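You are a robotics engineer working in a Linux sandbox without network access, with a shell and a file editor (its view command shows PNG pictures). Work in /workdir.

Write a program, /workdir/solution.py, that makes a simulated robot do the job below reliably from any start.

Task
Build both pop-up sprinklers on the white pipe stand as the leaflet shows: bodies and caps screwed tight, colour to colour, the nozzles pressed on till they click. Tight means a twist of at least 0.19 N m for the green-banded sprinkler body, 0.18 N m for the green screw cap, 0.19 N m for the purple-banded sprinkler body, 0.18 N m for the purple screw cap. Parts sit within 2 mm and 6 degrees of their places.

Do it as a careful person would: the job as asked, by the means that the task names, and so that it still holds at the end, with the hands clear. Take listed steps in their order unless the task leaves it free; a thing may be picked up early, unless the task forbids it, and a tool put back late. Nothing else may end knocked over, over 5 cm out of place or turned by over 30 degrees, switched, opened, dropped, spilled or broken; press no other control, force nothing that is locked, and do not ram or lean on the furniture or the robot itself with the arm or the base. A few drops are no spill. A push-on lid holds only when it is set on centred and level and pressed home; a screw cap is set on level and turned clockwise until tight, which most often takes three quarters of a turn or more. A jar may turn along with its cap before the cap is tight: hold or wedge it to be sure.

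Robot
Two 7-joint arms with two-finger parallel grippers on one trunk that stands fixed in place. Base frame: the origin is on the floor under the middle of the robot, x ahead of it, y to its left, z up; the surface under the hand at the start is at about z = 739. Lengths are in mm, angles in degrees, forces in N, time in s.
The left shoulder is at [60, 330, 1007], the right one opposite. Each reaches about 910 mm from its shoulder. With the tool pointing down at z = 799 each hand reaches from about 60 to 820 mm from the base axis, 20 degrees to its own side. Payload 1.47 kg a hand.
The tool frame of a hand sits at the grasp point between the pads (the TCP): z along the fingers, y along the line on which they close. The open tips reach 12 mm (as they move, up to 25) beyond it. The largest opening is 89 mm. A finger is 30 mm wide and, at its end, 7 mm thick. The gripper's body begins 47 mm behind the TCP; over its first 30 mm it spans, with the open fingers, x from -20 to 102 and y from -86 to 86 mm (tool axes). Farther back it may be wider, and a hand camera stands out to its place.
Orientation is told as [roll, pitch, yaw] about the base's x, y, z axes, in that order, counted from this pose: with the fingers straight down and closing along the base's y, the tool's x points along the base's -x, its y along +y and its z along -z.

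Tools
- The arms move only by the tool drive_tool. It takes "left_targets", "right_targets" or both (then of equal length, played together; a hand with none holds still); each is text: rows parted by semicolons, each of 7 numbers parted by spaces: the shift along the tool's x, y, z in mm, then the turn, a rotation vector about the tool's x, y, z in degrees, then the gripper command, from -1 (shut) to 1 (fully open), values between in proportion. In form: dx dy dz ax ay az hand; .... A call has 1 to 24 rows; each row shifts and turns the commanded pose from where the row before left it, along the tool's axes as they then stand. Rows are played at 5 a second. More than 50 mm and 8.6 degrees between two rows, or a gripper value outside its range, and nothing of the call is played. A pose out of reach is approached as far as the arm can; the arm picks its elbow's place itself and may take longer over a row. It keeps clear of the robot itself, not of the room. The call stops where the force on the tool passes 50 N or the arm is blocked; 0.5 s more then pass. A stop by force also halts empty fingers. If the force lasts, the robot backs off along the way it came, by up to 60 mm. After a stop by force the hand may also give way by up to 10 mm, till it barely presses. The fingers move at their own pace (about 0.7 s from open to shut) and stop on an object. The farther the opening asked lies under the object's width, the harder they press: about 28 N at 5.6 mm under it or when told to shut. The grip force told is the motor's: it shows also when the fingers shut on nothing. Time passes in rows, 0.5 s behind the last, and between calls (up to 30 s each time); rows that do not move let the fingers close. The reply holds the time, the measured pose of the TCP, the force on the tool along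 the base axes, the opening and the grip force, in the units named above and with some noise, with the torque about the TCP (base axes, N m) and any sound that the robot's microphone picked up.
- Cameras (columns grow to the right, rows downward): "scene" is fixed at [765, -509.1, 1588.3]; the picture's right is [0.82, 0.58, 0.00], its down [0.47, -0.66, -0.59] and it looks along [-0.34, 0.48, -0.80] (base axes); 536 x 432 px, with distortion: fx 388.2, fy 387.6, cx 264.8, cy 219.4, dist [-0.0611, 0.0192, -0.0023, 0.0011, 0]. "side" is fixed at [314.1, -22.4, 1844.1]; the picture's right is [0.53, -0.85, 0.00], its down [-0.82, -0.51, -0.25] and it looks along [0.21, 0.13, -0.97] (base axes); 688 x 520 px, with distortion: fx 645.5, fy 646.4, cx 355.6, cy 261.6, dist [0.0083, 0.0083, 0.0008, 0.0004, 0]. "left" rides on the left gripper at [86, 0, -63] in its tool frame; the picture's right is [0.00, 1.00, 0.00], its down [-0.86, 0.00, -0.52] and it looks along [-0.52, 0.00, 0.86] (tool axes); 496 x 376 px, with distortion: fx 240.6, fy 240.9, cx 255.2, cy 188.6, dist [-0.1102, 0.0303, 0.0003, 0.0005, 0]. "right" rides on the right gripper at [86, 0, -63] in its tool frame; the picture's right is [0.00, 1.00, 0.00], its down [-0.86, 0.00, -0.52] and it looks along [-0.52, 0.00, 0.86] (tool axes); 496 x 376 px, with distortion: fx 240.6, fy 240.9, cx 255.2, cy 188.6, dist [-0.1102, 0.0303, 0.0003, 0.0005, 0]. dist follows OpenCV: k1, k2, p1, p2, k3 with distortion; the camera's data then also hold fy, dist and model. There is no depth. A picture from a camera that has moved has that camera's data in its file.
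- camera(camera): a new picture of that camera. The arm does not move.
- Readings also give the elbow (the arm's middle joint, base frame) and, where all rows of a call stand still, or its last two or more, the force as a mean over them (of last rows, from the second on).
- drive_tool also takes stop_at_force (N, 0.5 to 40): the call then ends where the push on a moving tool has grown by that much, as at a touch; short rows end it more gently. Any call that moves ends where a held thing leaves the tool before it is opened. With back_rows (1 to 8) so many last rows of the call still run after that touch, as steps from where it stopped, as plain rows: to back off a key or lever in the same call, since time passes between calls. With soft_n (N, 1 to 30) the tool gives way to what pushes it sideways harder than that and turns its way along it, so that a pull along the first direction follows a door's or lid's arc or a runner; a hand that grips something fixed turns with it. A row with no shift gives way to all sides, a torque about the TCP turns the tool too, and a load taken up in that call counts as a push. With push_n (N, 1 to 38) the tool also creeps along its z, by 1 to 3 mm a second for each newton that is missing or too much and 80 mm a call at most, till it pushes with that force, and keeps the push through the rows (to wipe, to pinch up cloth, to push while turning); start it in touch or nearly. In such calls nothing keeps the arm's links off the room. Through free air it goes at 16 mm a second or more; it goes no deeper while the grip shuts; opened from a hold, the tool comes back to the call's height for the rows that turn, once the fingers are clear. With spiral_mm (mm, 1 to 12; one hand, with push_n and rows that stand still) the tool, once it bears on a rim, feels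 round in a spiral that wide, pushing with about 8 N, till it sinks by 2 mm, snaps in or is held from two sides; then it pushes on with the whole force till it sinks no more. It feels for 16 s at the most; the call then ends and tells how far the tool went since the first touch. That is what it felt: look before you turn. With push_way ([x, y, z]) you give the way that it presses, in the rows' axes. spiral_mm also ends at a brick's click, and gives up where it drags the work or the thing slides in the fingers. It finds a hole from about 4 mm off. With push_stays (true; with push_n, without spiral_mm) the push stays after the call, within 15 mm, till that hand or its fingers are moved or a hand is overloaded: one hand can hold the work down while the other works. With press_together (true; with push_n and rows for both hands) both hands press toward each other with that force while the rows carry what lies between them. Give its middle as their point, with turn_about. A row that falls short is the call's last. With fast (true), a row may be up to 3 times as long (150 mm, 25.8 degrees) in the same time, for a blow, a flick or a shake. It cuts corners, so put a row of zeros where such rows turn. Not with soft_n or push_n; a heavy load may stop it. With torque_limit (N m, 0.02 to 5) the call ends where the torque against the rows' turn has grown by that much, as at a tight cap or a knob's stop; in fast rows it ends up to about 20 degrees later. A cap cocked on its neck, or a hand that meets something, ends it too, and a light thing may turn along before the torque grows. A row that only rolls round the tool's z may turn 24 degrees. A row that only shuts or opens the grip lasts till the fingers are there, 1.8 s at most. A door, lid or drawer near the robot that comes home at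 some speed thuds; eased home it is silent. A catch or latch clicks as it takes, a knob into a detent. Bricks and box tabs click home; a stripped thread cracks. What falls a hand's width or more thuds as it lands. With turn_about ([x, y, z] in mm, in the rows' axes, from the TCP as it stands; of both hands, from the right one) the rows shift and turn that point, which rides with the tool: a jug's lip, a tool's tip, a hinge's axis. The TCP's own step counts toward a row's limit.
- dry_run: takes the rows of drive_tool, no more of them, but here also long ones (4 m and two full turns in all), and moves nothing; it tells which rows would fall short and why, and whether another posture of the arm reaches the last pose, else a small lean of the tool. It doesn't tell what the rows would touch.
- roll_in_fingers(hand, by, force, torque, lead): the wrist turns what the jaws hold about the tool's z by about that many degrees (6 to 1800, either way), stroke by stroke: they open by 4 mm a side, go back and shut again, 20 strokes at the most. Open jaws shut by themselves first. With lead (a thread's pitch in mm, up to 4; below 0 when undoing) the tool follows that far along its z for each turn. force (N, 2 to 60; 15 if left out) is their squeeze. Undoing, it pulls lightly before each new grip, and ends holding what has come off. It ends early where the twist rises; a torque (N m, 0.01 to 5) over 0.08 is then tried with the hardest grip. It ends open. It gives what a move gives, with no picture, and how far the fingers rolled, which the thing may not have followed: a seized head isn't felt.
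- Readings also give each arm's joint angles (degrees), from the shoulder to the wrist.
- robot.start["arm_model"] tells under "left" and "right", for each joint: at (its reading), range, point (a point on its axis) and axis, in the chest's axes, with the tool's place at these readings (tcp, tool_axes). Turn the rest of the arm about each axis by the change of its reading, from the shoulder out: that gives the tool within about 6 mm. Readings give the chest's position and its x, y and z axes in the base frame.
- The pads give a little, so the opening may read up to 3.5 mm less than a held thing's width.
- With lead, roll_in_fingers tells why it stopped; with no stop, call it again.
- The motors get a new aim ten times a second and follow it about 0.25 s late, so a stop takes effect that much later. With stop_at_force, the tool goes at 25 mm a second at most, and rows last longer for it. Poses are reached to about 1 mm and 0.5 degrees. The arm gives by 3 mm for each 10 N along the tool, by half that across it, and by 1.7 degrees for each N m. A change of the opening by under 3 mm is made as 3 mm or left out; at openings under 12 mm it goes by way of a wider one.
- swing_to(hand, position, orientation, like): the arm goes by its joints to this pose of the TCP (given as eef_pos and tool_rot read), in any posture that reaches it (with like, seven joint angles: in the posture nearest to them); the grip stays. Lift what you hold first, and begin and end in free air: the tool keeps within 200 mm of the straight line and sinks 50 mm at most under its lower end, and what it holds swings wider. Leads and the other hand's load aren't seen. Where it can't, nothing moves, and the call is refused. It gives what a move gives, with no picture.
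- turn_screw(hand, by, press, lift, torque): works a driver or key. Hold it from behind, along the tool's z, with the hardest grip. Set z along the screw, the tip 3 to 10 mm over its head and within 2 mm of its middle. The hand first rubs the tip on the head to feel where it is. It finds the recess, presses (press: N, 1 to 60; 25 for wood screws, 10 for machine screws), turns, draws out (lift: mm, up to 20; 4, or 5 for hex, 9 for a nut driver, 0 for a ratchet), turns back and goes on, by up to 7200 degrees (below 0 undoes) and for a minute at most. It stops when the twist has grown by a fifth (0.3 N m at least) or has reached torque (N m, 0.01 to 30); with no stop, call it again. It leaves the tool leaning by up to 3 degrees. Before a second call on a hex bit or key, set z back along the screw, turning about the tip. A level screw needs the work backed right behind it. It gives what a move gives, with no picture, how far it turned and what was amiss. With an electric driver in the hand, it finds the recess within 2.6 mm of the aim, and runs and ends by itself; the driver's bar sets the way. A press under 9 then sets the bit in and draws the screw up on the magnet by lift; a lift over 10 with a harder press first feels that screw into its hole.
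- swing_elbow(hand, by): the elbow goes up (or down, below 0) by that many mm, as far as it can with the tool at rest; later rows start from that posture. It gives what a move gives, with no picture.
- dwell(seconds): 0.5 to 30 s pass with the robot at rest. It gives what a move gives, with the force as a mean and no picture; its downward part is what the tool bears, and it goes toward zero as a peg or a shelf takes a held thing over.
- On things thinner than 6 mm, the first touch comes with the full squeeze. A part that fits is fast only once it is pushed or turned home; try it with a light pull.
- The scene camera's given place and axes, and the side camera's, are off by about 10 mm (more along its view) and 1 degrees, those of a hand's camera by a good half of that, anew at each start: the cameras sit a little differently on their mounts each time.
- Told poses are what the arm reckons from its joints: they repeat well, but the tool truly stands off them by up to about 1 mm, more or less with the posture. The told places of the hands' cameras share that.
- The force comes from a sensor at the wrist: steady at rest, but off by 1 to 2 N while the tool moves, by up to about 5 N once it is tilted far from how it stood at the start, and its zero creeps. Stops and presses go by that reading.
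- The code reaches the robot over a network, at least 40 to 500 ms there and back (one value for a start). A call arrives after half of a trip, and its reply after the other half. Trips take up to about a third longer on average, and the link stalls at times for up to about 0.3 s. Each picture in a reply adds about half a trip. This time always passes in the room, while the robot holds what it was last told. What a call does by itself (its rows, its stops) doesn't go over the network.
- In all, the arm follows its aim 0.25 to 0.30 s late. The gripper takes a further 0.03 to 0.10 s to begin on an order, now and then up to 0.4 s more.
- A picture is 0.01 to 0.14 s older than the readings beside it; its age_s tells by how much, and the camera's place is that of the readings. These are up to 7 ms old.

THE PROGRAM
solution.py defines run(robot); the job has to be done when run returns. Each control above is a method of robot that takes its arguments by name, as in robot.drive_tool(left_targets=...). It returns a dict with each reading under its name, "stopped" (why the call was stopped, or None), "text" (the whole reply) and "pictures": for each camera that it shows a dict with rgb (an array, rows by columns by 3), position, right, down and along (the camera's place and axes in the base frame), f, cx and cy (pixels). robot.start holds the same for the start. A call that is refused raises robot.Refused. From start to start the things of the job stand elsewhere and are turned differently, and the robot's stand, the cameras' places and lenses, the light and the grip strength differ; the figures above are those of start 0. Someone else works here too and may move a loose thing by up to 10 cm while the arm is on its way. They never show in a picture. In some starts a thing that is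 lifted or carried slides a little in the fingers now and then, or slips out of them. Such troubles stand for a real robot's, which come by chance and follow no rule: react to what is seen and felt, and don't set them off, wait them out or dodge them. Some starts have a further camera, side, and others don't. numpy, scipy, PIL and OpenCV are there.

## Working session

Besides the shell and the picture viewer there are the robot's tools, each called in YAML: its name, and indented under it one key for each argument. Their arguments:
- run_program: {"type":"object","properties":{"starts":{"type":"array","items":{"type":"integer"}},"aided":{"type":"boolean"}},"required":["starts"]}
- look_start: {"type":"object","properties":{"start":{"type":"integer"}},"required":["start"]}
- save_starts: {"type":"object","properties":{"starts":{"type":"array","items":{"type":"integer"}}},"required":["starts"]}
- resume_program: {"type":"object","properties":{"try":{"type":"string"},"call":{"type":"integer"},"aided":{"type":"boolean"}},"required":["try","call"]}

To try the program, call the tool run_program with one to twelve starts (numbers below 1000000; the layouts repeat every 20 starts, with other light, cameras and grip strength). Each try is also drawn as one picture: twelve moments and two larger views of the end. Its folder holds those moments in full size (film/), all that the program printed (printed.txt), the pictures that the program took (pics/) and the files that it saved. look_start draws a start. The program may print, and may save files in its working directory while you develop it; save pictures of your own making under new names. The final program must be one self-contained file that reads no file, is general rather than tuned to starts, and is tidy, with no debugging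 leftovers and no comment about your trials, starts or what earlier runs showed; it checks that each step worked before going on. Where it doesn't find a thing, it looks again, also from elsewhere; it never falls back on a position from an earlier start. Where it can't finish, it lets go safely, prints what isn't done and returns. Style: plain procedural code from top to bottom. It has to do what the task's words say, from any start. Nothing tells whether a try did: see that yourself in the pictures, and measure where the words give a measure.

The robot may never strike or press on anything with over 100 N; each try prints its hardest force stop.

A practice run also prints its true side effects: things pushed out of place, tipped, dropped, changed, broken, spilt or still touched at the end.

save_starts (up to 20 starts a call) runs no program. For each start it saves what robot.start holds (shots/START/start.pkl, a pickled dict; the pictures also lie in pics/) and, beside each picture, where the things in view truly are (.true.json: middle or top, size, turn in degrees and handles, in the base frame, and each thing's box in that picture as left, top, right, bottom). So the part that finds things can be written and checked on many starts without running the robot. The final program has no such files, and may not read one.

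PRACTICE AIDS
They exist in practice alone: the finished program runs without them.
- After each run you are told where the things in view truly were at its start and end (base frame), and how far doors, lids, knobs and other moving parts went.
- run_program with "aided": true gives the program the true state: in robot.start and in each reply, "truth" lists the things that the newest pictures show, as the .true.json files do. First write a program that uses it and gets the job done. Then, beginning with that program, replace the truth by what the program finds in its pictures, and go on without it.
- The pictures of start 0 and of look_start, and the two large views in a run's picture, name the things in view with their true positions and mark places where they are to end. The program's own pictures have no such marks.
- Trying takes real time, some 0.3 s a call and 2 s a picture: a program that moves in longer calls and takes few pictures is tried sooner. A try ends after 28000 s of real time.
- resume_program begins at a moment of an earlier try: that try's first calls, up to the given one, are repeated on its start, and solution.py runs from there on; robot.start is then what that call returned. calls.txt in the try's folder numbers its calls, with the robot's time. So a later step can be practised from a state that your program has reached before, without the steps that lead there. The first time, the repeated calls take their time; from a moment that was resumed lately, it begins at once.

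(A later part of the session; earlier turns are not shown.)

run_program:
  starts: [21,22,23,24,25,26,32,33,36,37]
  aided: true

```text
start 21: the program ran to its end; ended at 475 s after 266 calls; force stops 0; side effects: none; picture: runs/019_start21/film.png
truly, at the start (base frame, mm): white pipe stand middle [498.0, 100.0, 776.0], turned 137.0 degrees; short riser stem middle [345.0, 283.0, 799.0], turned -177.0 degrees; short riser spring middle [529.0, 416.0, 779.0], turned -40.0 degrees; wiper seal middle [399.0, 605.0, 757.0], turned 24.0 degrees; nozzle filter middle [664.0, 270.0, 761.0], turned -68.0 degrees; tall riser stem middle [745.0, 74.0, 817.0], turned -89.0 degrees; tall riser spring middle [573.0, -296.0, 809.0], turned -105.0 degrees; wiper seal middle [747.0, -272.0, 757.0], turned 51.0 degrees; nozzle filter middle [462.0, -91.0, 761.0], turned 63.0 degrees; green-banded sprinkler body middle [561.0, 335.0, 768.0], turned -130.0 degrees; green screw cap middle [539.0, 518.0, 759.0], turned 12.0 degrees; yellow spray nozzle middle [714.0, 432.0, 758.0], turned -71.0 degrees; purple-banded sprinkler body middle [700.0, 300.0, 768.0], turned 95.0 degrees; purple screw cap middle [465.0, -175.0, 759.0], turned 44.0 degrees; red spray nozzle middle [739.0, -83.0, 758.0], turned -68.0 degrees; wooden parts holder middle [389.0, 448.0, 769.0], turned -84.0 degrees
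truly, at the end (base frame, mm): white pipe stand middle [499.0, 101.0, 776.0], turned 137.0 degrees; short riser stem middle [345.0, 283.0, 799.0], turned -177.0 degrees; short riser spring middle [529.0, 416.0, 779.0], turned -40.0 degrees; wiper seal middle [399.0, 605.0, 757.0], turned 24.0 degrees; nozzle filter middle [664.0, 270.0, 761.0], turned -68.0 degrees; tall riser stem middle [745.0, 74.0, 817.0], turned -89.0 degrees; tall riser spring middle [573.0, -296.0, 809.0], turned -105.0 degrees; wiper seal middle [747.0, -272.0, 757.0], turned 51.0 degrees; nozzle filter middle [462.0, -91.0, 761.0], turned 63.0 degrees; green-banded sprinkler body middle [553.0, 71.0, 834.0], turned 131.0 degrees; green screw cap middle [539.0, 518.0, 759.0], turned 12.0 degrees; yellow spray nozzle middle [714.0, 432.0, 758.0], turned -71.0 degrees; purple-banded sprinkler body middle [700.0, 300.0, 768.0], turned 95.0 degrees; purple screw cap middle [465.0, -175.0, 759.0], turned 44.0 degrees; red spray nozzle middle [739.0, -83.0, 758.0], turned -68.0 degrees; wooden parts holder middle [389.0, 448.0, 769.0], turned -84.0 degrees
Stopped: no hand can get at the purple body.

start 22: the program ran to its end; ended at 2344 s after 1737 calls; force stops 0; side effects: none; picture: runs/019_start22/film.png
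truly, at the start (base frame, mm): white pipe stand middle [619.0, 214.0, 761.0], turned 9.0 degrees; short riser stem middle [450.0, 449.0, 784.0], turned -71.0 degrees; short riser spring middle [432.0, 255.0, 764.0], turned -39.0 degrees; wiper seal middle [569.0, 384.0, 741.0], turned -126.0 degrees; nozzle filter middle [362.0, 504.0, 745.0], turned -55.0 degrees; tall riser stem middle [684.0, -46.0, 801.0], turned 18.0 degrees; tall riser spring middle [452.0, -212.0, 793.0], turned -78.0 degrees; wiper seal middle [654.0, -140.0, 741.0], turned -44.0 degrees; nozzle filter middle [546.0, -167.0, 745.0], turned -100.0 degrees; green-banded sprinkler body middle [693.0, 498.0, 753.0], turned -35.0 degrees; green screw cap middle [503.0, 589.0, 743.0], turned 151.0 degrees; yellow spray nozzle middle [351.0, 304.0, 743.0], turned -109.0 degrees; purple-banded sprinkler body middle [500.0, -31.0, 753.0], turned 67.0 degrees; purple screw cap middle [430.0, 166.0, 743.0], turned 55.0 degrees; red spray nozzle middle [600.0, -171.0, 743.0], turned 132.0 degrees; wooden parts holder middle [446.0, -183.0, 753.0], turned -78.0 degrees
truly, at the end (base frame, mm): white pipe stand middle [618.0, 217.0, 761.0], turned 8.0 degrees; short riser stem middle [561.0, 193.0, 842.0], turned -109.0 degrees; short riser spring middle [561.0, 194.0, 826.0], turned -53.0 degrees; wiper seal middle [680.0, 212.0, 898.0], turned -151.0 degrees; nozzle filter middle [561.0, 192.0, 882.0], turned -73.0 degrees; tall riser stem middle [680.0, 211.0, 859.0], turned 31.0 degrees; tall riser spring middle [681.0, 212.0, 843.0], turned -58.0 degrees; wiper seal middle [561.0, 193.0, 863.0], turned -26.0 degrees; nozzle filter middle [680.0, 211.0, 917.0], turned -67.0 degrees; green-banded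 sprinkler body middle [561.0, 193.0, 819.0], turned -158.0 degrees; green screw cap middle [561.0, 193.0, 860.0], turned -114.0 degrees; yellow spray nozzle middle [561.0, 193.0, 893.0], turned -118.0 degrees; purple-banded sprinkler body middle [679.0, 211.0, 836.0], turned -50.0 degrees; purple screw cap middle [679.0, 211.0, 895.0], turned -159.0 degrees; red spray nozzle middle [680.0, 211.0, 928.0], turned 174.0 degrees; wooden parts holder middle [395.0, 543.0, 753.0], turned -82.0 degrees
Trying again: the seal is not under the hand.
Trying again: the seal is not where it was.
Both sprinklers are built.

start 23: the program ran to its end; ended at 2574 s after 1862 calls; force stops 1, the hardest at 50 N; side effects: none; picture: runs/019_start23/film.png
truly, at the start (base frame, mm): white pipe stand middle [592.0, -8.0, 758.0], turned -103.0 degrees; short riser stem middle [901.0, 318.0, 781.0], turned -22.0 degrees; short riser spring middle [481.0, 152.0, 761.0], turned -163.0 degrees; wiper seal middle [545.0, 217.0, 738.0], turned 101.0 degrees; nozzle filter middle [544.0, 488.0, 742.0], turned -157.0 degrees; tall riser stem middle [735.0, -67.0, 798.0], turned 118.0 degrees; tall riser spring middle [457.0, -414.0, 790.0], turned -122.0 degrees; wiper seal middle [430.0, -59.0, 738.0], turned 32.0 degrees; nozzle filter middle [507.0, -215.0, 742.0], turned 124.0 degrees; green-banded sprinkler body middle [420.0, 170.0, 750.0], turned -95.0 degrees; green screw cap middle [804.0, 431.0, 740.0], turned -30.0 degrees; yellow spray nozzle middle [691.0, 164.0, 740.0], turned 52.0 degrees; purple-banded sprinkler body middle [634.0, -320.0, 750.0], turned -142.0 degrees; purple screw cap middle [437.0, 36.0, 740.0], turned -86.0 degrees; red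 spray nozzle middle [416.0, -231.0, 740.0], turned -123.0 degrees; wooden parts holder middle [473.0, -388.0, 750.0], turned -122.0 degrees
truly, at the end (base frame, mm): white pipe stand middle [590.0, -7.0, 758.0], turned -104.0 degrees; short riser stem middle [589.0, 55.0, 839.0], turned -59.0 degrees; short riser spring middle [588.0, 55.0, 823.0], turned -178.0 degrees; wiper seal middle [589.0, 55.0, 860.0], turned 87.0 degrees; nozzle filter middle [590.0, 55.0, 879.0], turned 164.0 degrees; tall riser stem middle [560.0, -61.0, 856.0], turned 123.0 degrees; tall riser spring middle [561.0, -61.0, 840.0], turned -88.0 degrees; wiper seal middle [561.0, -61.0, 895.0], turned 24.0 degrees; nozzle filter middle [560.0, -61.0, 914.0], turned 139.0 degrees; green-banded sprinkler body middle [589.0, 55.0, 816.0], turned -173.0 degrees; green screw cap middle [589.0, 55.0, 857.0], turned 74.0 degrees; yellow spray nozzle middle [589.0, 55.0, 890.0], turned 37.0 degrees; purple-banded sprinkler body middle [561.0, -62.0, 833.0], turned 113.0 degrees; purple screw cap middle [561.0, -62.0, 892.0], turned 56.0 degrees; red spray nozzle middle [560.0, -61.0, 925.0], turned -113.0 degrees; wooden parts holder middle [473.0, -388.0, 750.0], turned -122.0 degrees
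Trying again: the purple body is not under the hand.
Trying again: the purple body is not where it was.
Trying again: the left arm did not get there.
Trying again: the left arm did not get there.
Trying again: the left arm did not get there.
Trying again: the left arm did not get there.
Trying again: the left arm did not get there.
Trying again: the left arm did not get there.
Trying again: the left arm did not get there.
Trying again: the left arm did not get there.
Trying again: the left arm did not get there.
Both sprinklers are built.

start 24: the program ran to its end; ended at 3983 s after 2300 calls; force stops 0; side effects: none; picture: runs/019_start24/film.png
truly, at the start (base frame, mm): white pipe stand middle [568.0, 119.0, 766.0], turned -102.0 degrees; short riser stem middle [635.0, 335.0, 789.0], turned -1.0 degrees; short riser spring middle [443.0, 406.0, 770.0], turned 34.0 degrees; wiper seal middle [765.0, 201.0, 747.0], turned 121.0 degrees; nozzle filter middle [434.0, 187.0, 751.0], turned 21.0 degrees; tall riser stem middle [530.0, -118.0, 807.0], turned -118.0 degrees; tall riser spring middle [350.0, -233.0, 799.0], turned -76.0 degrees; wiper seal middle [551.0, -196.0, 747.0], turned -46.0 degrees; nozzle filter middle [638.0, -211.0, 751.0], turned -34.0 degrees; green-banded sprinkler body middle [734.0, 99.0, 759.0], turned -147.0 degrees; green screw cap middle [748.0, 312.0, 749.0], turned 175.0 degrees; yellow spray nozzle middle [447.0, 251.0, 748.0], turned 128.0 degrees; purple-banded sprinkler body middle [367.0, -45.0, 759.0], turned -54.0 degrees; purple screw cap middle [566.0, -314.0, 749.0], turned 161.0 degrees; red spray nozzle middle [583.0, -69.0, 748.0], turned -157.0 degrees; wooden parts holder middle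 [343.0, -204.0, 759.0], turned -76.0 degrees
truly, at the end (base frame, mm): white pipe stand middle [568.0, 116.0, 766.0], turned -107.0 degrees; short riser stem middle [570.0, 178.0, 848.0], turned -16.0 degrees; short riser spring middle [569.0, 178.0, 832.0], turned 16.0 degrees; wiper seal middle [571.0, 177.0, 869.0], turned 77.0 degrees; tall riser stem middle [535.0, 63.0, 865.0], turned -104.0 degrees; tall riser spring middle [536.0, 63.0, 849.0], turned -50.0 degrees; wiper seal middle [536.0, 63.0, 904.0], turned 112.0 degrees; nozzle filter middle [535.0, 62.0, 923.0], turned -1.0 degrees; green-banded sprinkler body middle [571.0, 177.0, 825.0], turned 58.0 degrees; green screw cap middle [571.0, 177.0, 866.0], turned -57.0 degrees; yellow spray nozzle middle [570.0, 178.0, 899.0], turned 126.0 degrees; purple-banded sprinkler body middle [535.0, 63.0, 842.0], turned -146.0 degrees; purple screw cap middle [535.0, 63.0, 901.0], turned -20.0 degrees; red spray nozzle middle [533.0, 60.0, 938.0], turned 178.0 degrees; wooden parts holder middle [511.0, 499.0, 759.0], turned -102.0 degrees
Trying again: the green body is not under the hand.
Trying again: the green body is not where it was.
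Trying again: the short stem does not go in.
Trying again: the short spring has left the fingers.
Trying again: the seal has left the fingers.
Trying again: the filter has left the fingers.
Trying again: the fingers did not get the filter.
Trying again: the filter lies otherwise than it seemed.
Both sprinklers are built.

start 25: the program ran to its end; ended at 1890 s after 1307 calls; force stops 0; side effects: pu short cap is still touched; picture: runs/019_start25/film.png
truly, at the start (base frame, mm): white pipe stand middle [598.0, -31.0, 762.0], turned 88.0 degrees; short riser stem middle [738.0, 0.0, 785.0], turned 92.0 degrees; short riser spring middle [747.0, 172.0, 765.0], turned 40.0 degrees; wiper seal middle [421.0, 65.0, 742.0], turned -128.0 degrees; nozzle filter middle [535.0, 152.0, 741.0], turned 53.0 degrees; tall riser stem middle [545.0, -252.0, 802.0], turned 12.0 degrees; tall riser spring middle [481.0, -454.0, 795.0], turned -93.0 degrees; wiper seal middle [697.0, -353.0, 742.0], turned 60.0 degrees; nozzle filter middle [488.0, -347.0, 746.0], turned 107.0 degrees; green-banded sprinkler body middle [616.0, 290.0, 754.0], turned -115.0 degrees; green screw cap middle [679.0, 197.0, 744.0], turned 175.0 degrees; yellow spray nozzle middle [662.0, 140.0, 744.0], turned 149.0 degrees; purple-banded sprinkler body middle [753.0, -187.0, 754.0], turned 69.0 degrees; purple screw cap middle [431.0, -105.0, 744.0], turned -55.0 degrees; red spray nozzle middle [631.0, -265.0, 744.0], turned 130.0 degrees; wooden parts holder middle [482.0, -424.0, 754.0], turned -93.0 degrees
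truly, at the end (base frame, mm): white pipe stand middle [597.0, -32.0, 762.0], turned 88.0 degrees; short riser stem middle [609.0, -93.0, 843.0], turned 83.0 degrees; short riser spring middle [608.0, -93.0, 827.0], turned 18.0 degrees; wiper seal middle [615.0, 28.0, 900.0], turned -120.0 degrees; nozzle filter middle [535.0, 152.0, 741.0], turned 53.0 degrees; tall riser stem middle [615.0, 28.0, 861.0], turned 41.0 degrees; tall riser spring middle [615.0, 29.0, 845.0], turned 80.0 degrees; wiper seal middle [609.0, -93.0, 865.0], turned 81.0 degrees; nozzle filter middle [488.0, -347.0, 746.0], turned 107.0 degrees; green-banded sprinkler body middle [610.0, -93.0, 820.0], turned 42.0 degrees; green screw cap middle [379.0, 559.0, 1061.0], turned -180.0 degrees; yellow spray nozzle middle [662.0, 140.0, 744.0], turned 149.0 degrees; purple-banded sprinkler body middle [615.0, 27.0, 838.0], turned -97.0 degrees; purple screw cap middle [431.0, -105.0, 744.0], turned -55.0 degrees; red spray nozzle middle [631.0, -265.0, 744.0], turned 130.0 degrees; wooden parts holder middle [482.0, -424.0, 754.0], turned -93.0 degrees
Trying again: the left arm did not get there.
Trying again: the left arm did not get there.
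Trying again: the left arm did not get there.
Trying again: the left arm did not get there.
Trying again: the left arm did not get there.
Trying again: the left arm did not get there.
Trying again: the left arm did not get there.
Trying again: the left arm did not get there.
Trying again: the left arm did not get there.
Trying again: the left arm did not get there.
Trying again: the left arm did not get there.
Trying again: the left arm did not get there.
Trying again: the left arm did not get there.
Trying again: the left arm did not get there.
Trying again: the left arm did not get there.
Trying again: the left arm did not get there.
Trying again: the left arm did not get there.
Trying again: the left arm did not get there.
Trying again: the left arm did not get there.
Trying again: the left arm did not get there.
Stopped: the green cap could not be fitted.

start 26: the program ran to its end; ended at 3766 s after 2250 calls; force stops 0; side effects: none; picture: runs/019_start26/film.png
truly, at the start (base frame, mm): white pipe stand middle [475.0, 192.0, 757.0], turned -178.0 degrees; short riser stem middle [263.0, 313.0, 780.0], turned -148.0 degrees; short riser spring middle [292.0, 135.0, 760.0], turned 39.0 degrees; wiper seal middle [365.0, 486.0, 737.0], turned -60.0 degrees; nozzle filter middle [381.0, 450.0, 741.0], turned -62.0 degrees; tall riser stem middle [432.0, -265.0, 797.0], turned -76.0 degrees; tall riser spring middle [549.0, -314.0, 790.0], turned -117.0 degrees; wiper seal middle [384.0, -393.0, 737.0], turned 74.0 degrees; nozzle filter middle [348.0, -288.0, 741.0], turned -107.0 degrees; green-banded sprinkler body middle [438.0, 471.0, 749.0], turned -25.0 degrees; green screw cap middle [444.0, 368.0, 739.0], turned 103.0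 degrees; yellow spray nozzle middle [241.0, 433.0, 739.0], turned 69.0 degrees; purple-banded sprinkler body middle [477.0, -189.0, 749.0], turned 176.0 degrees; purple screw cap middle [441.0, -60.0, 739.0], turned -42.0 degrees; red spray nozzle middle [355.0, -23.0, 739.0], turned -132.0 degrees; wooden parts holder middle [304.0, 418.0, 749.0], turned -80.0 degrees
truly, at the end (base frame, mm): white pipe stand middle [464.0, 201.0, 757.0], turned 180.0 degrees; short riser stem middle [524.0, 216.0, 838.0], turned 124.0 degrees; short riser spring middle [524.0, 217.0, 822.0], turned 51.0 degrees; wiper seal middle [404.0, 217.0, 894.0], turned -100.0 degrees; nozzle filter middle [404.0, 216.0, 913.0], turned -107.0 degrees; tall riser stem middle [404.0, 217.0, 855.0], turned -26.0 degrees; tall riser spring middle [403.0, 218.0, 840.0], turned -50.0 degrees; wiper seal middle [525.0, 216.0, 859.0], turned 138.0 degrees; nozzle filter middle [525.0, 216.0, 879.0], turned 91.0 degrees; green-banded sprinkler body middle [524.0, 216.0, 815.0], turned -20.0 degrees; green screw cap middle [524.0, 216.0, 856.0], turned -133.0 degrees; yellow spray nozzle middle [524.0, 216.0, 889.0], turned 30.0 degrees; purple-banded sprinkler body middle [404.0, 217.0, 832.0], turned 20.0 degrees; purple screw cap middle [404.0, 217.0, 891.0], turned 122.0 degrees; red spray nozzle middle [404.0, 217.0, 924.0], turned -96.0 degrees; wooden parts holder middle [304.0, 418.0, 749.0], turned -80.0 degrees
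Trying again: the green body has left the fingers.
Trying again: the green body lies otherwise than it seemed.
Trying again: the purple body does not go in.
Trying again: the purple cap is not under the hand.
Trying again: the purple cap is not where it was.
Trying again: the right arm did not get there.
Trying again: the right arm did not get there.
Trying again: the right arm did not get there.
Trying again: the right arm did not get there.
Trying again: the right arm did not get there.
Trying again: the filter has left the fingers.
Both sprinklers are built.

start 32: the program ran to its end; ended at 2652 s after 1751 calls; force stops 0; side effects: none; picture: runs/019_start32/film.png
truly, at the start (base frame, mm): white pipe stand middle [590.0, 82.0, 769.0], turned -52.0 degrees; short riser stem middle [400.0, 323.0, 792.0], turned 122.0 degrees; short riser spring middle [314.0, 260.0, 772.0], turned -11.0 degrees; wiper seal middle [547.0, 491.0, 749.0], turned 94.0 degrees; nozzle filter middle [518.0, 305.0, 753.0], turned -167.0 degrees; tall riser stem middle [568.0, -254.0, 809.0], turned -48.0 degrees; tall riser spring middle [507.0, -294.0, 802.0], turned -79.0 degrees; wiper seal middle [518.0, -143.0, 749.0], turned -44.0 degrees; nozzle filter middle [571.0, -206.0, 753.0], turned -112.0 degrees; green-banded sprinkler body middle [472.0, 370.0, 761.0], turned -164.0 degrees; green screw cap middle [469.0, 444.0, 751.0], turned -57.0 degrees; yellow spray nozzle middle [372.0, 133.0, 751.0], turned 98.0 degrees; purple-banded sprinkler body middle [843.0, -194.0, 761.0], turned -126.0 degrees; purple screw cap middle [389.0, -205.0, 751.0], turned 180.0 degrees; red spray nozzle middle [831.0, -95.0, 751.0], turned 44.0 degrees; wooden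 parts holder middle [501.0, -265.0, 761.0], turned -79.0 degrees
truly, at the end (base frame, mm): white pipe stand middle [585.0, 82.0, 769.0], turned -52.0 degrees; short riser stem middle [536.0, 120.0, 850.0], turned 78.0 degrees; short riser spring middle [535.0, 119.0, 834.0], turned -33.0 degrees; wiper seal middle [536.0, 121.0, 872.0], turned 44.0 degrees; nozzle filter middle [536.0, 120.0, 891.0], turned 166.0 degrees; tall riser stem middle [611.0, 26.0, 867.0], turned -35.0 degrees; tall riser spring middle [610.0, 26.0, 852.0], turned 84.0 degrees; wiper seal middle [611.0, 26.0, 907.0], turned -23.0 degrees; nozzle filter middle [610.0, 25.0, 925.0], turned -87.0 degrees; green-banded sprinkler body middle [537.0, 120.0, 827.0], turned 12.0 degrees; green screw cap middle [537.0, 120.0, 869.0], turned 40.0 degrees; yellow spray nozzle middle [536.0, 120.0, 901.0], turned 89.0 degrees; purple-banded sprinkler body middle [610.0, 26.0, 845.0], turned 59.0 degrees; purple screw cap middle [610.0, 26.0, 904.0], turned -37.0 degrees; red spray nozzle middle [610.0, 26.0, 936.0], turned 62.0 degrees; wooden parts holder middle [375.0, 427.0, 761.0], turned -81.0 degrees
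Both sprinklers are built.

start 33: the program ran to its end; ended at 2405 s after 1760 calls; force stops 0; side effects: none; picture: runs/019_start33/film.png
truly, at the start (base frame, mm): white pipe stand middle [533.0, 21.0, 757.0], turned -84.0 degrees; short riser stem middle [281.0, 254.0, 780.0], turned 136.0 degrees; short riser spring middle [436.0, 188.0, 761.0], turned 111.0 degrees; wiper seal middle [361.0, 209.0, 738.0], turned 65.0 degrees; nozzle filter middle [382.0, 268.0, 742.0], turned 25.0 degrees; tall riser stem middle [321.0, 56.0, 798.0], turned -123.0 degrees; tall riser spring middle [418.0, -383.0, 790.0], turned -115.0 degrees; wiper seal middle [714.0, -39.0, 738.0], turned 1.0 degrees; nozzle filter middle [496.0, -440.0, 742.0], turned 173.0 degrees; green-banded sprinkler body middle [434.0, 338.0, 749.0], turned 97.0 degrees; green screw cap middle [646.0, 363.0, 740.0], turned 167.0 degrees; yellow spray nozzle middle [370.0, -13.0, 739.0], turned -175.0 degrees; purple-banded sprinkler body middle [618.0, -188.0, 749.0], turned -129.0 degrees; purple screw cap middle [626.0, -407.0, 740.0], turned -29.0 degrees; red spray nozzle middle [406.0, -125.0, 739.0], turned 74.0 degrees; wooden parts holder middle [431.0, -355.0, 750.0], turned -115.0 degrees
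truly, at the end (base frame, mm): white pipe stand middle [531.0, 18.0, 757.0], turned -84.0 degrees; short riser stem middle [510.0, 76.0, 838.0], turned 118.0 degrees; short riser spring middle [509.0, 75.0, 823.0], turned 107.0 degrees; wiper seal middle [510.0, 76.0, 860.0], turned 53.0 degrees; nozzle filter middle [511.0, 76.0, 879.0], turned 10.0 degrees; tall riser stem middle [522.0, -43.0, 856.0], turned 154.0 degrees; tall riser spring middle [523.0, -43.0, 840.0], turned -76.0 degrees; wiper seal middle [522.0, -44.0, 895.0], turned 9.0 degrees; nozzle filter middle [523.0, -43.0, 914.0], turned -145.0 degrees; green-banded sprinkler body middle [510.0, 76.0, 815.0], turned 119.0 degrees; green screw cap middle [510.0, 76.0, 857.0], turned -86.0 degrees; yellow spray nozzle middle [510.0, 76.0, 891.0], turned -147.0 degrees; purple-banded sprinkler body middle [522.0, -43.0, 833.0], turned -161.0 degrees; purple screw cap middle [522.0, -43.0, 892.0], turned 150.0 degrees; red spray nozzle middle [522.0, -43.0, 925.0], turned 74.0 degrees; wooden parts holder middle [431.0, -355.0, 750.0], turned -115.0 degrees
Trying again: the purple body has left the fingers.
Trying again: the tall stem has left the fingers.
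Both sprinklers are built.

start 36: the program ran to its end; ended at 2166 s after 1580 calls; force stops 0; side effects: none; picture: runs/019_start36/film.png
truly, at the start (base frame, mm): white pipe stand middle [440.0, -67.0, 760.0], turned 59.0 degrees; short riser stem middle [584.0, 199.0, 783.0], turned 1.0 degrees; short riser spring middle [524.0, 314.0, 764.0], turned -107.0 degrees; wiper seal middle [461.0, 140.0, 741.0], turned 157.0 degrees; nozzle filter middle [416.0, 335.0, 745.0], turned 174.0 degrees; tall riser stem middle [565.0, -358.0, 801.0], turned -152.0 degrees; tall riser spring middle [292.0, -384.0, 793.0], turned -97.0 degrees; wiper seal middle [382.0, -421.0, 741.0], turned -83.0 degrees; nozzle filter middle [251.0, -444.0, 745.0], turned 83.0 degrees; green-banded sprinkler body middle [379.0, 200.0, 752.0], turned -168.0 degrees; green screw cap middle [255.0, 159.0, 743.0], turned -79.0 degrees; yellow spray nozzle middle [574.0, 311.0, 742.0], turned -23.0 degrees; purple-banded sprinkler body middle [237.0, -153.0, 752.0], turned 100.0 degrees; purple screw cap middle [451.0, -494.0, 743.0], turned 119.0 degrees; red spray nozzle middle [628.0, -311.0, 742.0], turned -2.0 degrees; wooden parts holder middle [326.0, 303.0, 753.0], turned -92.0 degrees
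truly, at the end (base frame, mm): white pipe stand middle [438.0, -67.0, 760.0], turned 58.0 degrees; short riser stem middle [419.0, -126.0, 841.0], turned -46.0 degrees; wiper seal middle [482.0, -24.0, 898.0], turned 136.0 degrees; nozzle filter middle [482.0, -25.0, 917.0], turned 165.0 degrees; tall riser stem middle [482.0, -24.0, 859.0], turned -128.0 degrees; tall riser spring middle [483.0, -23.0, 843.0], turned -56.0 degrees; wiper seal middle [418.0, -125.0, 863.0], turned -52.0 degrees; nozzle filter middle [419.0, -126.0, 882.0], turned 131.0 degrees; green-banded sprinkler body middle [419.0, -125.0, 818.0], turned -62.0 degrees; green screw cap middle [419.0, -125.0, 860.0], turned 6.0 degrees; yellow spray nozzle middle [419.0, -126.0, 893.0], turned -79.0 degrees; purple-banded sprinkler body middle [483.0, -24.0, 836.0], turned -41.0 degrees; purple screw cap middle [483.0, -24.0, 895.0], turned -41.0 degrees; wooden parts holder middle [296.0, -355.0, 753.0], turned -97.0 degrees; wooden parts holder middle [326.0, 303.0, 753.0], turned -92.0 degrees
Trying again: the filter is not under the hand.
Trying again: the filter is not where it was.
Both sprinklers are built.

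start 37: the program ran to its end; ended at 161 s after 84 calls; force stops 0; side effects: none; picture: runs/019_start37/film.png
truly, at the start (base frame, mm): white pipe stand middle [612.0, -108.0, 759.0], turned 80.0 degrees; short riser stem middle [797.0, 149.0, 782.0], turned 112.0 degrees; short riser spring middle [465.0, 268.0, 762.0], turned -44.0 degrees; wiper seal middle [438.0, 39.0, 740.0], turned 143.0 degrees; nozzle filter middle [735.0, 76.0, 744.0], turned 158.0 degrees; tall riser stem middle [423.0, -98.0, 800.0], turned 13.0 degrees; tall riser spring middle [406.0, -409.0, 792.0], turned -142.0 degrees; wiper seal middle [660.0, -309.0, 740.0], turned 82.0 degrees; nozzle filter middle [337.0, -474.0, 744.0], turned -43.0 degrees; green-banded sprinkler body middle [471.0, 217.0, 751.0], turned -139.0 degrees; green screw cap middle [623.0, 86.0, 742.0], turned 162.0 degrees; yellow spray nozzle middle [648.0, 151.0, 741.0], turned -21.0 degrees; purple-banded sprinkler body middle [675.0, -413.0, 751.0], turned 35.0 degrees; purple screw cap middle [385.0, -228.0, 742.0], turned -127.0 degrees; red spray nozzle middle [340.0, -122.0, 741.0], turned 23.0 degrees; wooden parts holder middle [430.0, -390.0, 752.0], turned -142.0 degrees
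truly, at the end (base frame, mm): white pipe stand middle [612.0, -108.0, 759.0], turned 80.0 degrees; short riser stem middle [797.0, 149.0, 782.0], turned 112.0 degrees; short riser spring middle [465.0, 268.0, 762.0], turned -44.0 degrees; wiper seal middle [438.0, 39.0, 740.0], turned 143.0 degrees; nozzle filter middle [735.0, 76.0, 744.0], turned 158.0 degrees; tall riser stem middle [423.0, -98.0, 800.0], turned 13.0 degrees; tall riser spring middle [406.0, -409.0, 792.0], turned -142.0 degrees; wiper seal middle [660.0, -309.0, 740.0], turned 82.0 degrees; nozzle filter middle [337.0, -474.0, 744.0], turned -43.0 degrees; green-banded sprinkler body middle [471.0, 217.0, 751.0], turned -139.0 degrees; green screw cap middle [623.0, 86.0, 742.0], turned 162.0 degrees; yellow spray nozzle middle [648.0, 151.0, 741.0], turned -21.0 degrees; purple-banded sprinkler body middle [675.0, -413.0, 751.0], turned 35.0 degrees; purple screw cap middle [385.0, -228.0, 742.0], turned -127.0 degrees; red spray nozzle middle [340.0, -122.0, 741.0], turned 23.0 degrees; wooden parts holder middle [430.0, -390.0, 752.0], turned -142.0 degrees
Stopped: no hand can get at the green body.
```

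```bash
cd /workdir; for r in 23 25 26; do echo == $r; grep -a "FELL\|>> stop\|RETRY\|PLAN" runs/019_start$r/log.txt | grep -v "stop_at_force\|torque_limit" | grep -a -B2 -m4 "FELL" | cut -c1-330; done; grep -ac FELL runs/019*/log.txt
```

```text
== 23
[1696 p133] PLAN green cap [660. 266. 731.] 6 ('left', 0.0, 0.0, True)
[1896 p142] PLAN purple cap [437.  37. 730.] 0 ('left', 0.0, 316.0501814063183, True)
[1930 p147] FELL SHORT left [575. -95. 969. 109.   0.   0.] [559. -46. 969. -21.   0.   0.] [175.2 -62.3 -93.2  69.4 -63.1  96.7  43.9] None
[1930 p147] RETRY the left arm did not get there
[1936 p148] FELL SHORT left [575. -95. 969. 109.   0.   0.] [560. -46. 970. -20.  -0.  -0.] [175.6 -61.9 -94.   68.7 -62.1  96.6  44.7] None
[1936 p148] RETRY the left arm did not get there
[1942 p149] FELL SHORT left [575. -95. 969. 109.   0.   0.] [560. -47. 968. -18.   0.   0.] [175.5 -62.4 -93.3  69.  -63.2  96.8  47.7] None
[1942 p149] RETRY the left arm did not get there
[1948 p150] FELL SHORT left [575. -95. 969. 109.   0.   0.] [562. -47. 969. -13.  -0.   0.] [175.2 -61.5 -94.5  69.3 -61.9  95.4  52.2] None
== 25
[1273 p93] PLAN seal [422.  65. 736.] 2 ('left', 0.0, -36.69922546429591, True)
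[1375 p102] PLAN green cap [680. 197. 736.] 10 ('left', 0.0, 389.30494743951715, True)
[1429 p108] FELL SHORT left [ 619. -117.  934.  109.    0.    0.] [ 602. -103.  959.  109.   -0.   -0.] [ 41.1  61.5 -10.9  24.3   9.5  94.6 145.9] None
[1429 p108] RETRY the left arm did not get there
[1453 p110] FELL SHORT left [ 619. -117.  934.  109.    0.    0.] [ 600. -102.  959.  109.    0.    0.] [ 41.   59.   -9.1  28.7   7.9  92.8 146.1] None
[1453 p110] RETRY the left arm did not get there
[1476 p112] FELL SHORT left [ 619. -118.  934.  109.    0.    0.] [ 601. -103.  959.  110.    0.    0.] [ 39.9  59.7  -4.9  27.2   4.2  93.4 147.2] None
[1476 p112] RETRY the left arm did not get there
[1500 p114] FELL SHORT left [ 619. -118.  934.  109.    0.    0.] [ 601. -102.  961.  109.    0.    0.] [ 39.3  61.3  -3.1  23.8   2.7  95.  147.3] None
== 26
[2544 p163] PLAN purple cap [399. -89. 730.] 3 ('left', 0.0, -48.73307860116063, True)
[2792 p172] PLAN filter [ 348. -287.  730.] 27 ('right', -8.0, 370.6033983243583, True)
[2860 p178] FELL SHORT right [546. 214. 942. 176.   0.  -8.] [539. 204. 956. 175.  -0.  -8.] [  40.8   67.8   58.1   22.1  -60.3   95.8 -116.5] None
[2860 p178] RETRY the right arm did not get there
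[2894 p180] FELL SHORT right [546. 214. 942. 176.   0.  -8.] [539. 205. 954. 176.  -0.  -8.] [  40.2   67.5   57.7   23.5  -59.8   95.1 -116.4] None
[2894 p180] RETRY the right arm did not get there
[2930 p182] FELL SHORT right [546. 214. 942. 176.   0.  -8.] [538. 206. 954. 176.  -0.  -8.] [  42.8   67.6   49.6   20.1  -52.8   94.8 -118.3] None
[2930 p182] RETRY the right arm did not get there
[2967 p184] FELL SHORT right [546. 214. 944. 176.   0.  -8.] [539. 205. 957. 175.  -0.  -8.] [  44.    64.9   34.6   22.5  -38.5   92.  -119.2] None
runs/019_start21/log.txt:0
runs/019_start22/log.txt:0
runs/019_start23/log.txt:10
runs/019_start24/log.txt:1
runs/019_start25/log.txt:20
runs/019_start26/log.txt:6
runs/019_start32/log.txt:0
runs/019_start33/log.txt:0
runs/019_start36/log.txt:0
runs/019_start37/log.txt:0
```

```bash
cd /workdir && for r in 21 37; do echo == $r; grep -a "survey\|table\|MISSING\|adjust\|mount" runs/019_start$r/log.txt | grep -a "BAD\|body\|table\|MISS\|holder" | cut -c1-150; done; grep -a "50 N\|passe\|blocked" runs/019_start23/log.txt | cut -c1-260 | head -5
```

```text
== 21
[149 p16]    survey green body [561. 335. 768.] 90 score 0.44 0.68 1.5 err 0.3 
[149 p16]    survey purple body [700. 300. 768.] 90 score 0.6 0.71 1.46 err 0.5 
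[149 p16]    survey holder [ 582. -268.  749.] 0 score 0.67 0.71 1.09 err 1.1 
[149 p16]    survey holder [389. 448. 749.] 0 score 0.79 0.81 1.52 err 0.5 
[149 p16] table 749.1 stand [508.3 111.5 749.1] 0.23 0.65
== 37
[134 p16]    survey green body [471. 218. 751.] 90 score 0.44 0.8 1.46 err 0.9 
[134 p16]    survey purple body [ 676. -413.  751.] 90 score 0.7 0.73 1.47 err 1.0 
[134 p16]    survey holder [ 430. -390.  732.] 0 score 0.75 0.67 1.31 err 0.4 
[134 p16]    survey holder [542. 310. 732.] 0 score 0.64 0.5 0.98 err 4.0 BAD
[134 p16] table 732.4 stand [ 626.8 -109.6  732.4] 0.24 0.49
[2440 p185]   >> stopped in row 1 (left hand): the force on the tool passed its limit at 50 N (the readings are from after the stop); the commanded pose is now the measured one ['heard: snap', 'stops so far: 1, the hardest at 50 N'] {} 0.0
[2442 p185]   >>  ['stops so far: 1, the hardest at 50 N'] {} 0.0
[2447 p185]   >>  ['stops so far: 1, the hardest at 50 N'] {} 0.0
[2448 p185]   >>  ['stops so far: 1, the hardest at 50 N'] {} 88.8
[2454 p186]   >>  ['stops so far: 1, the hardest at 50 N'] {} 88.8
```

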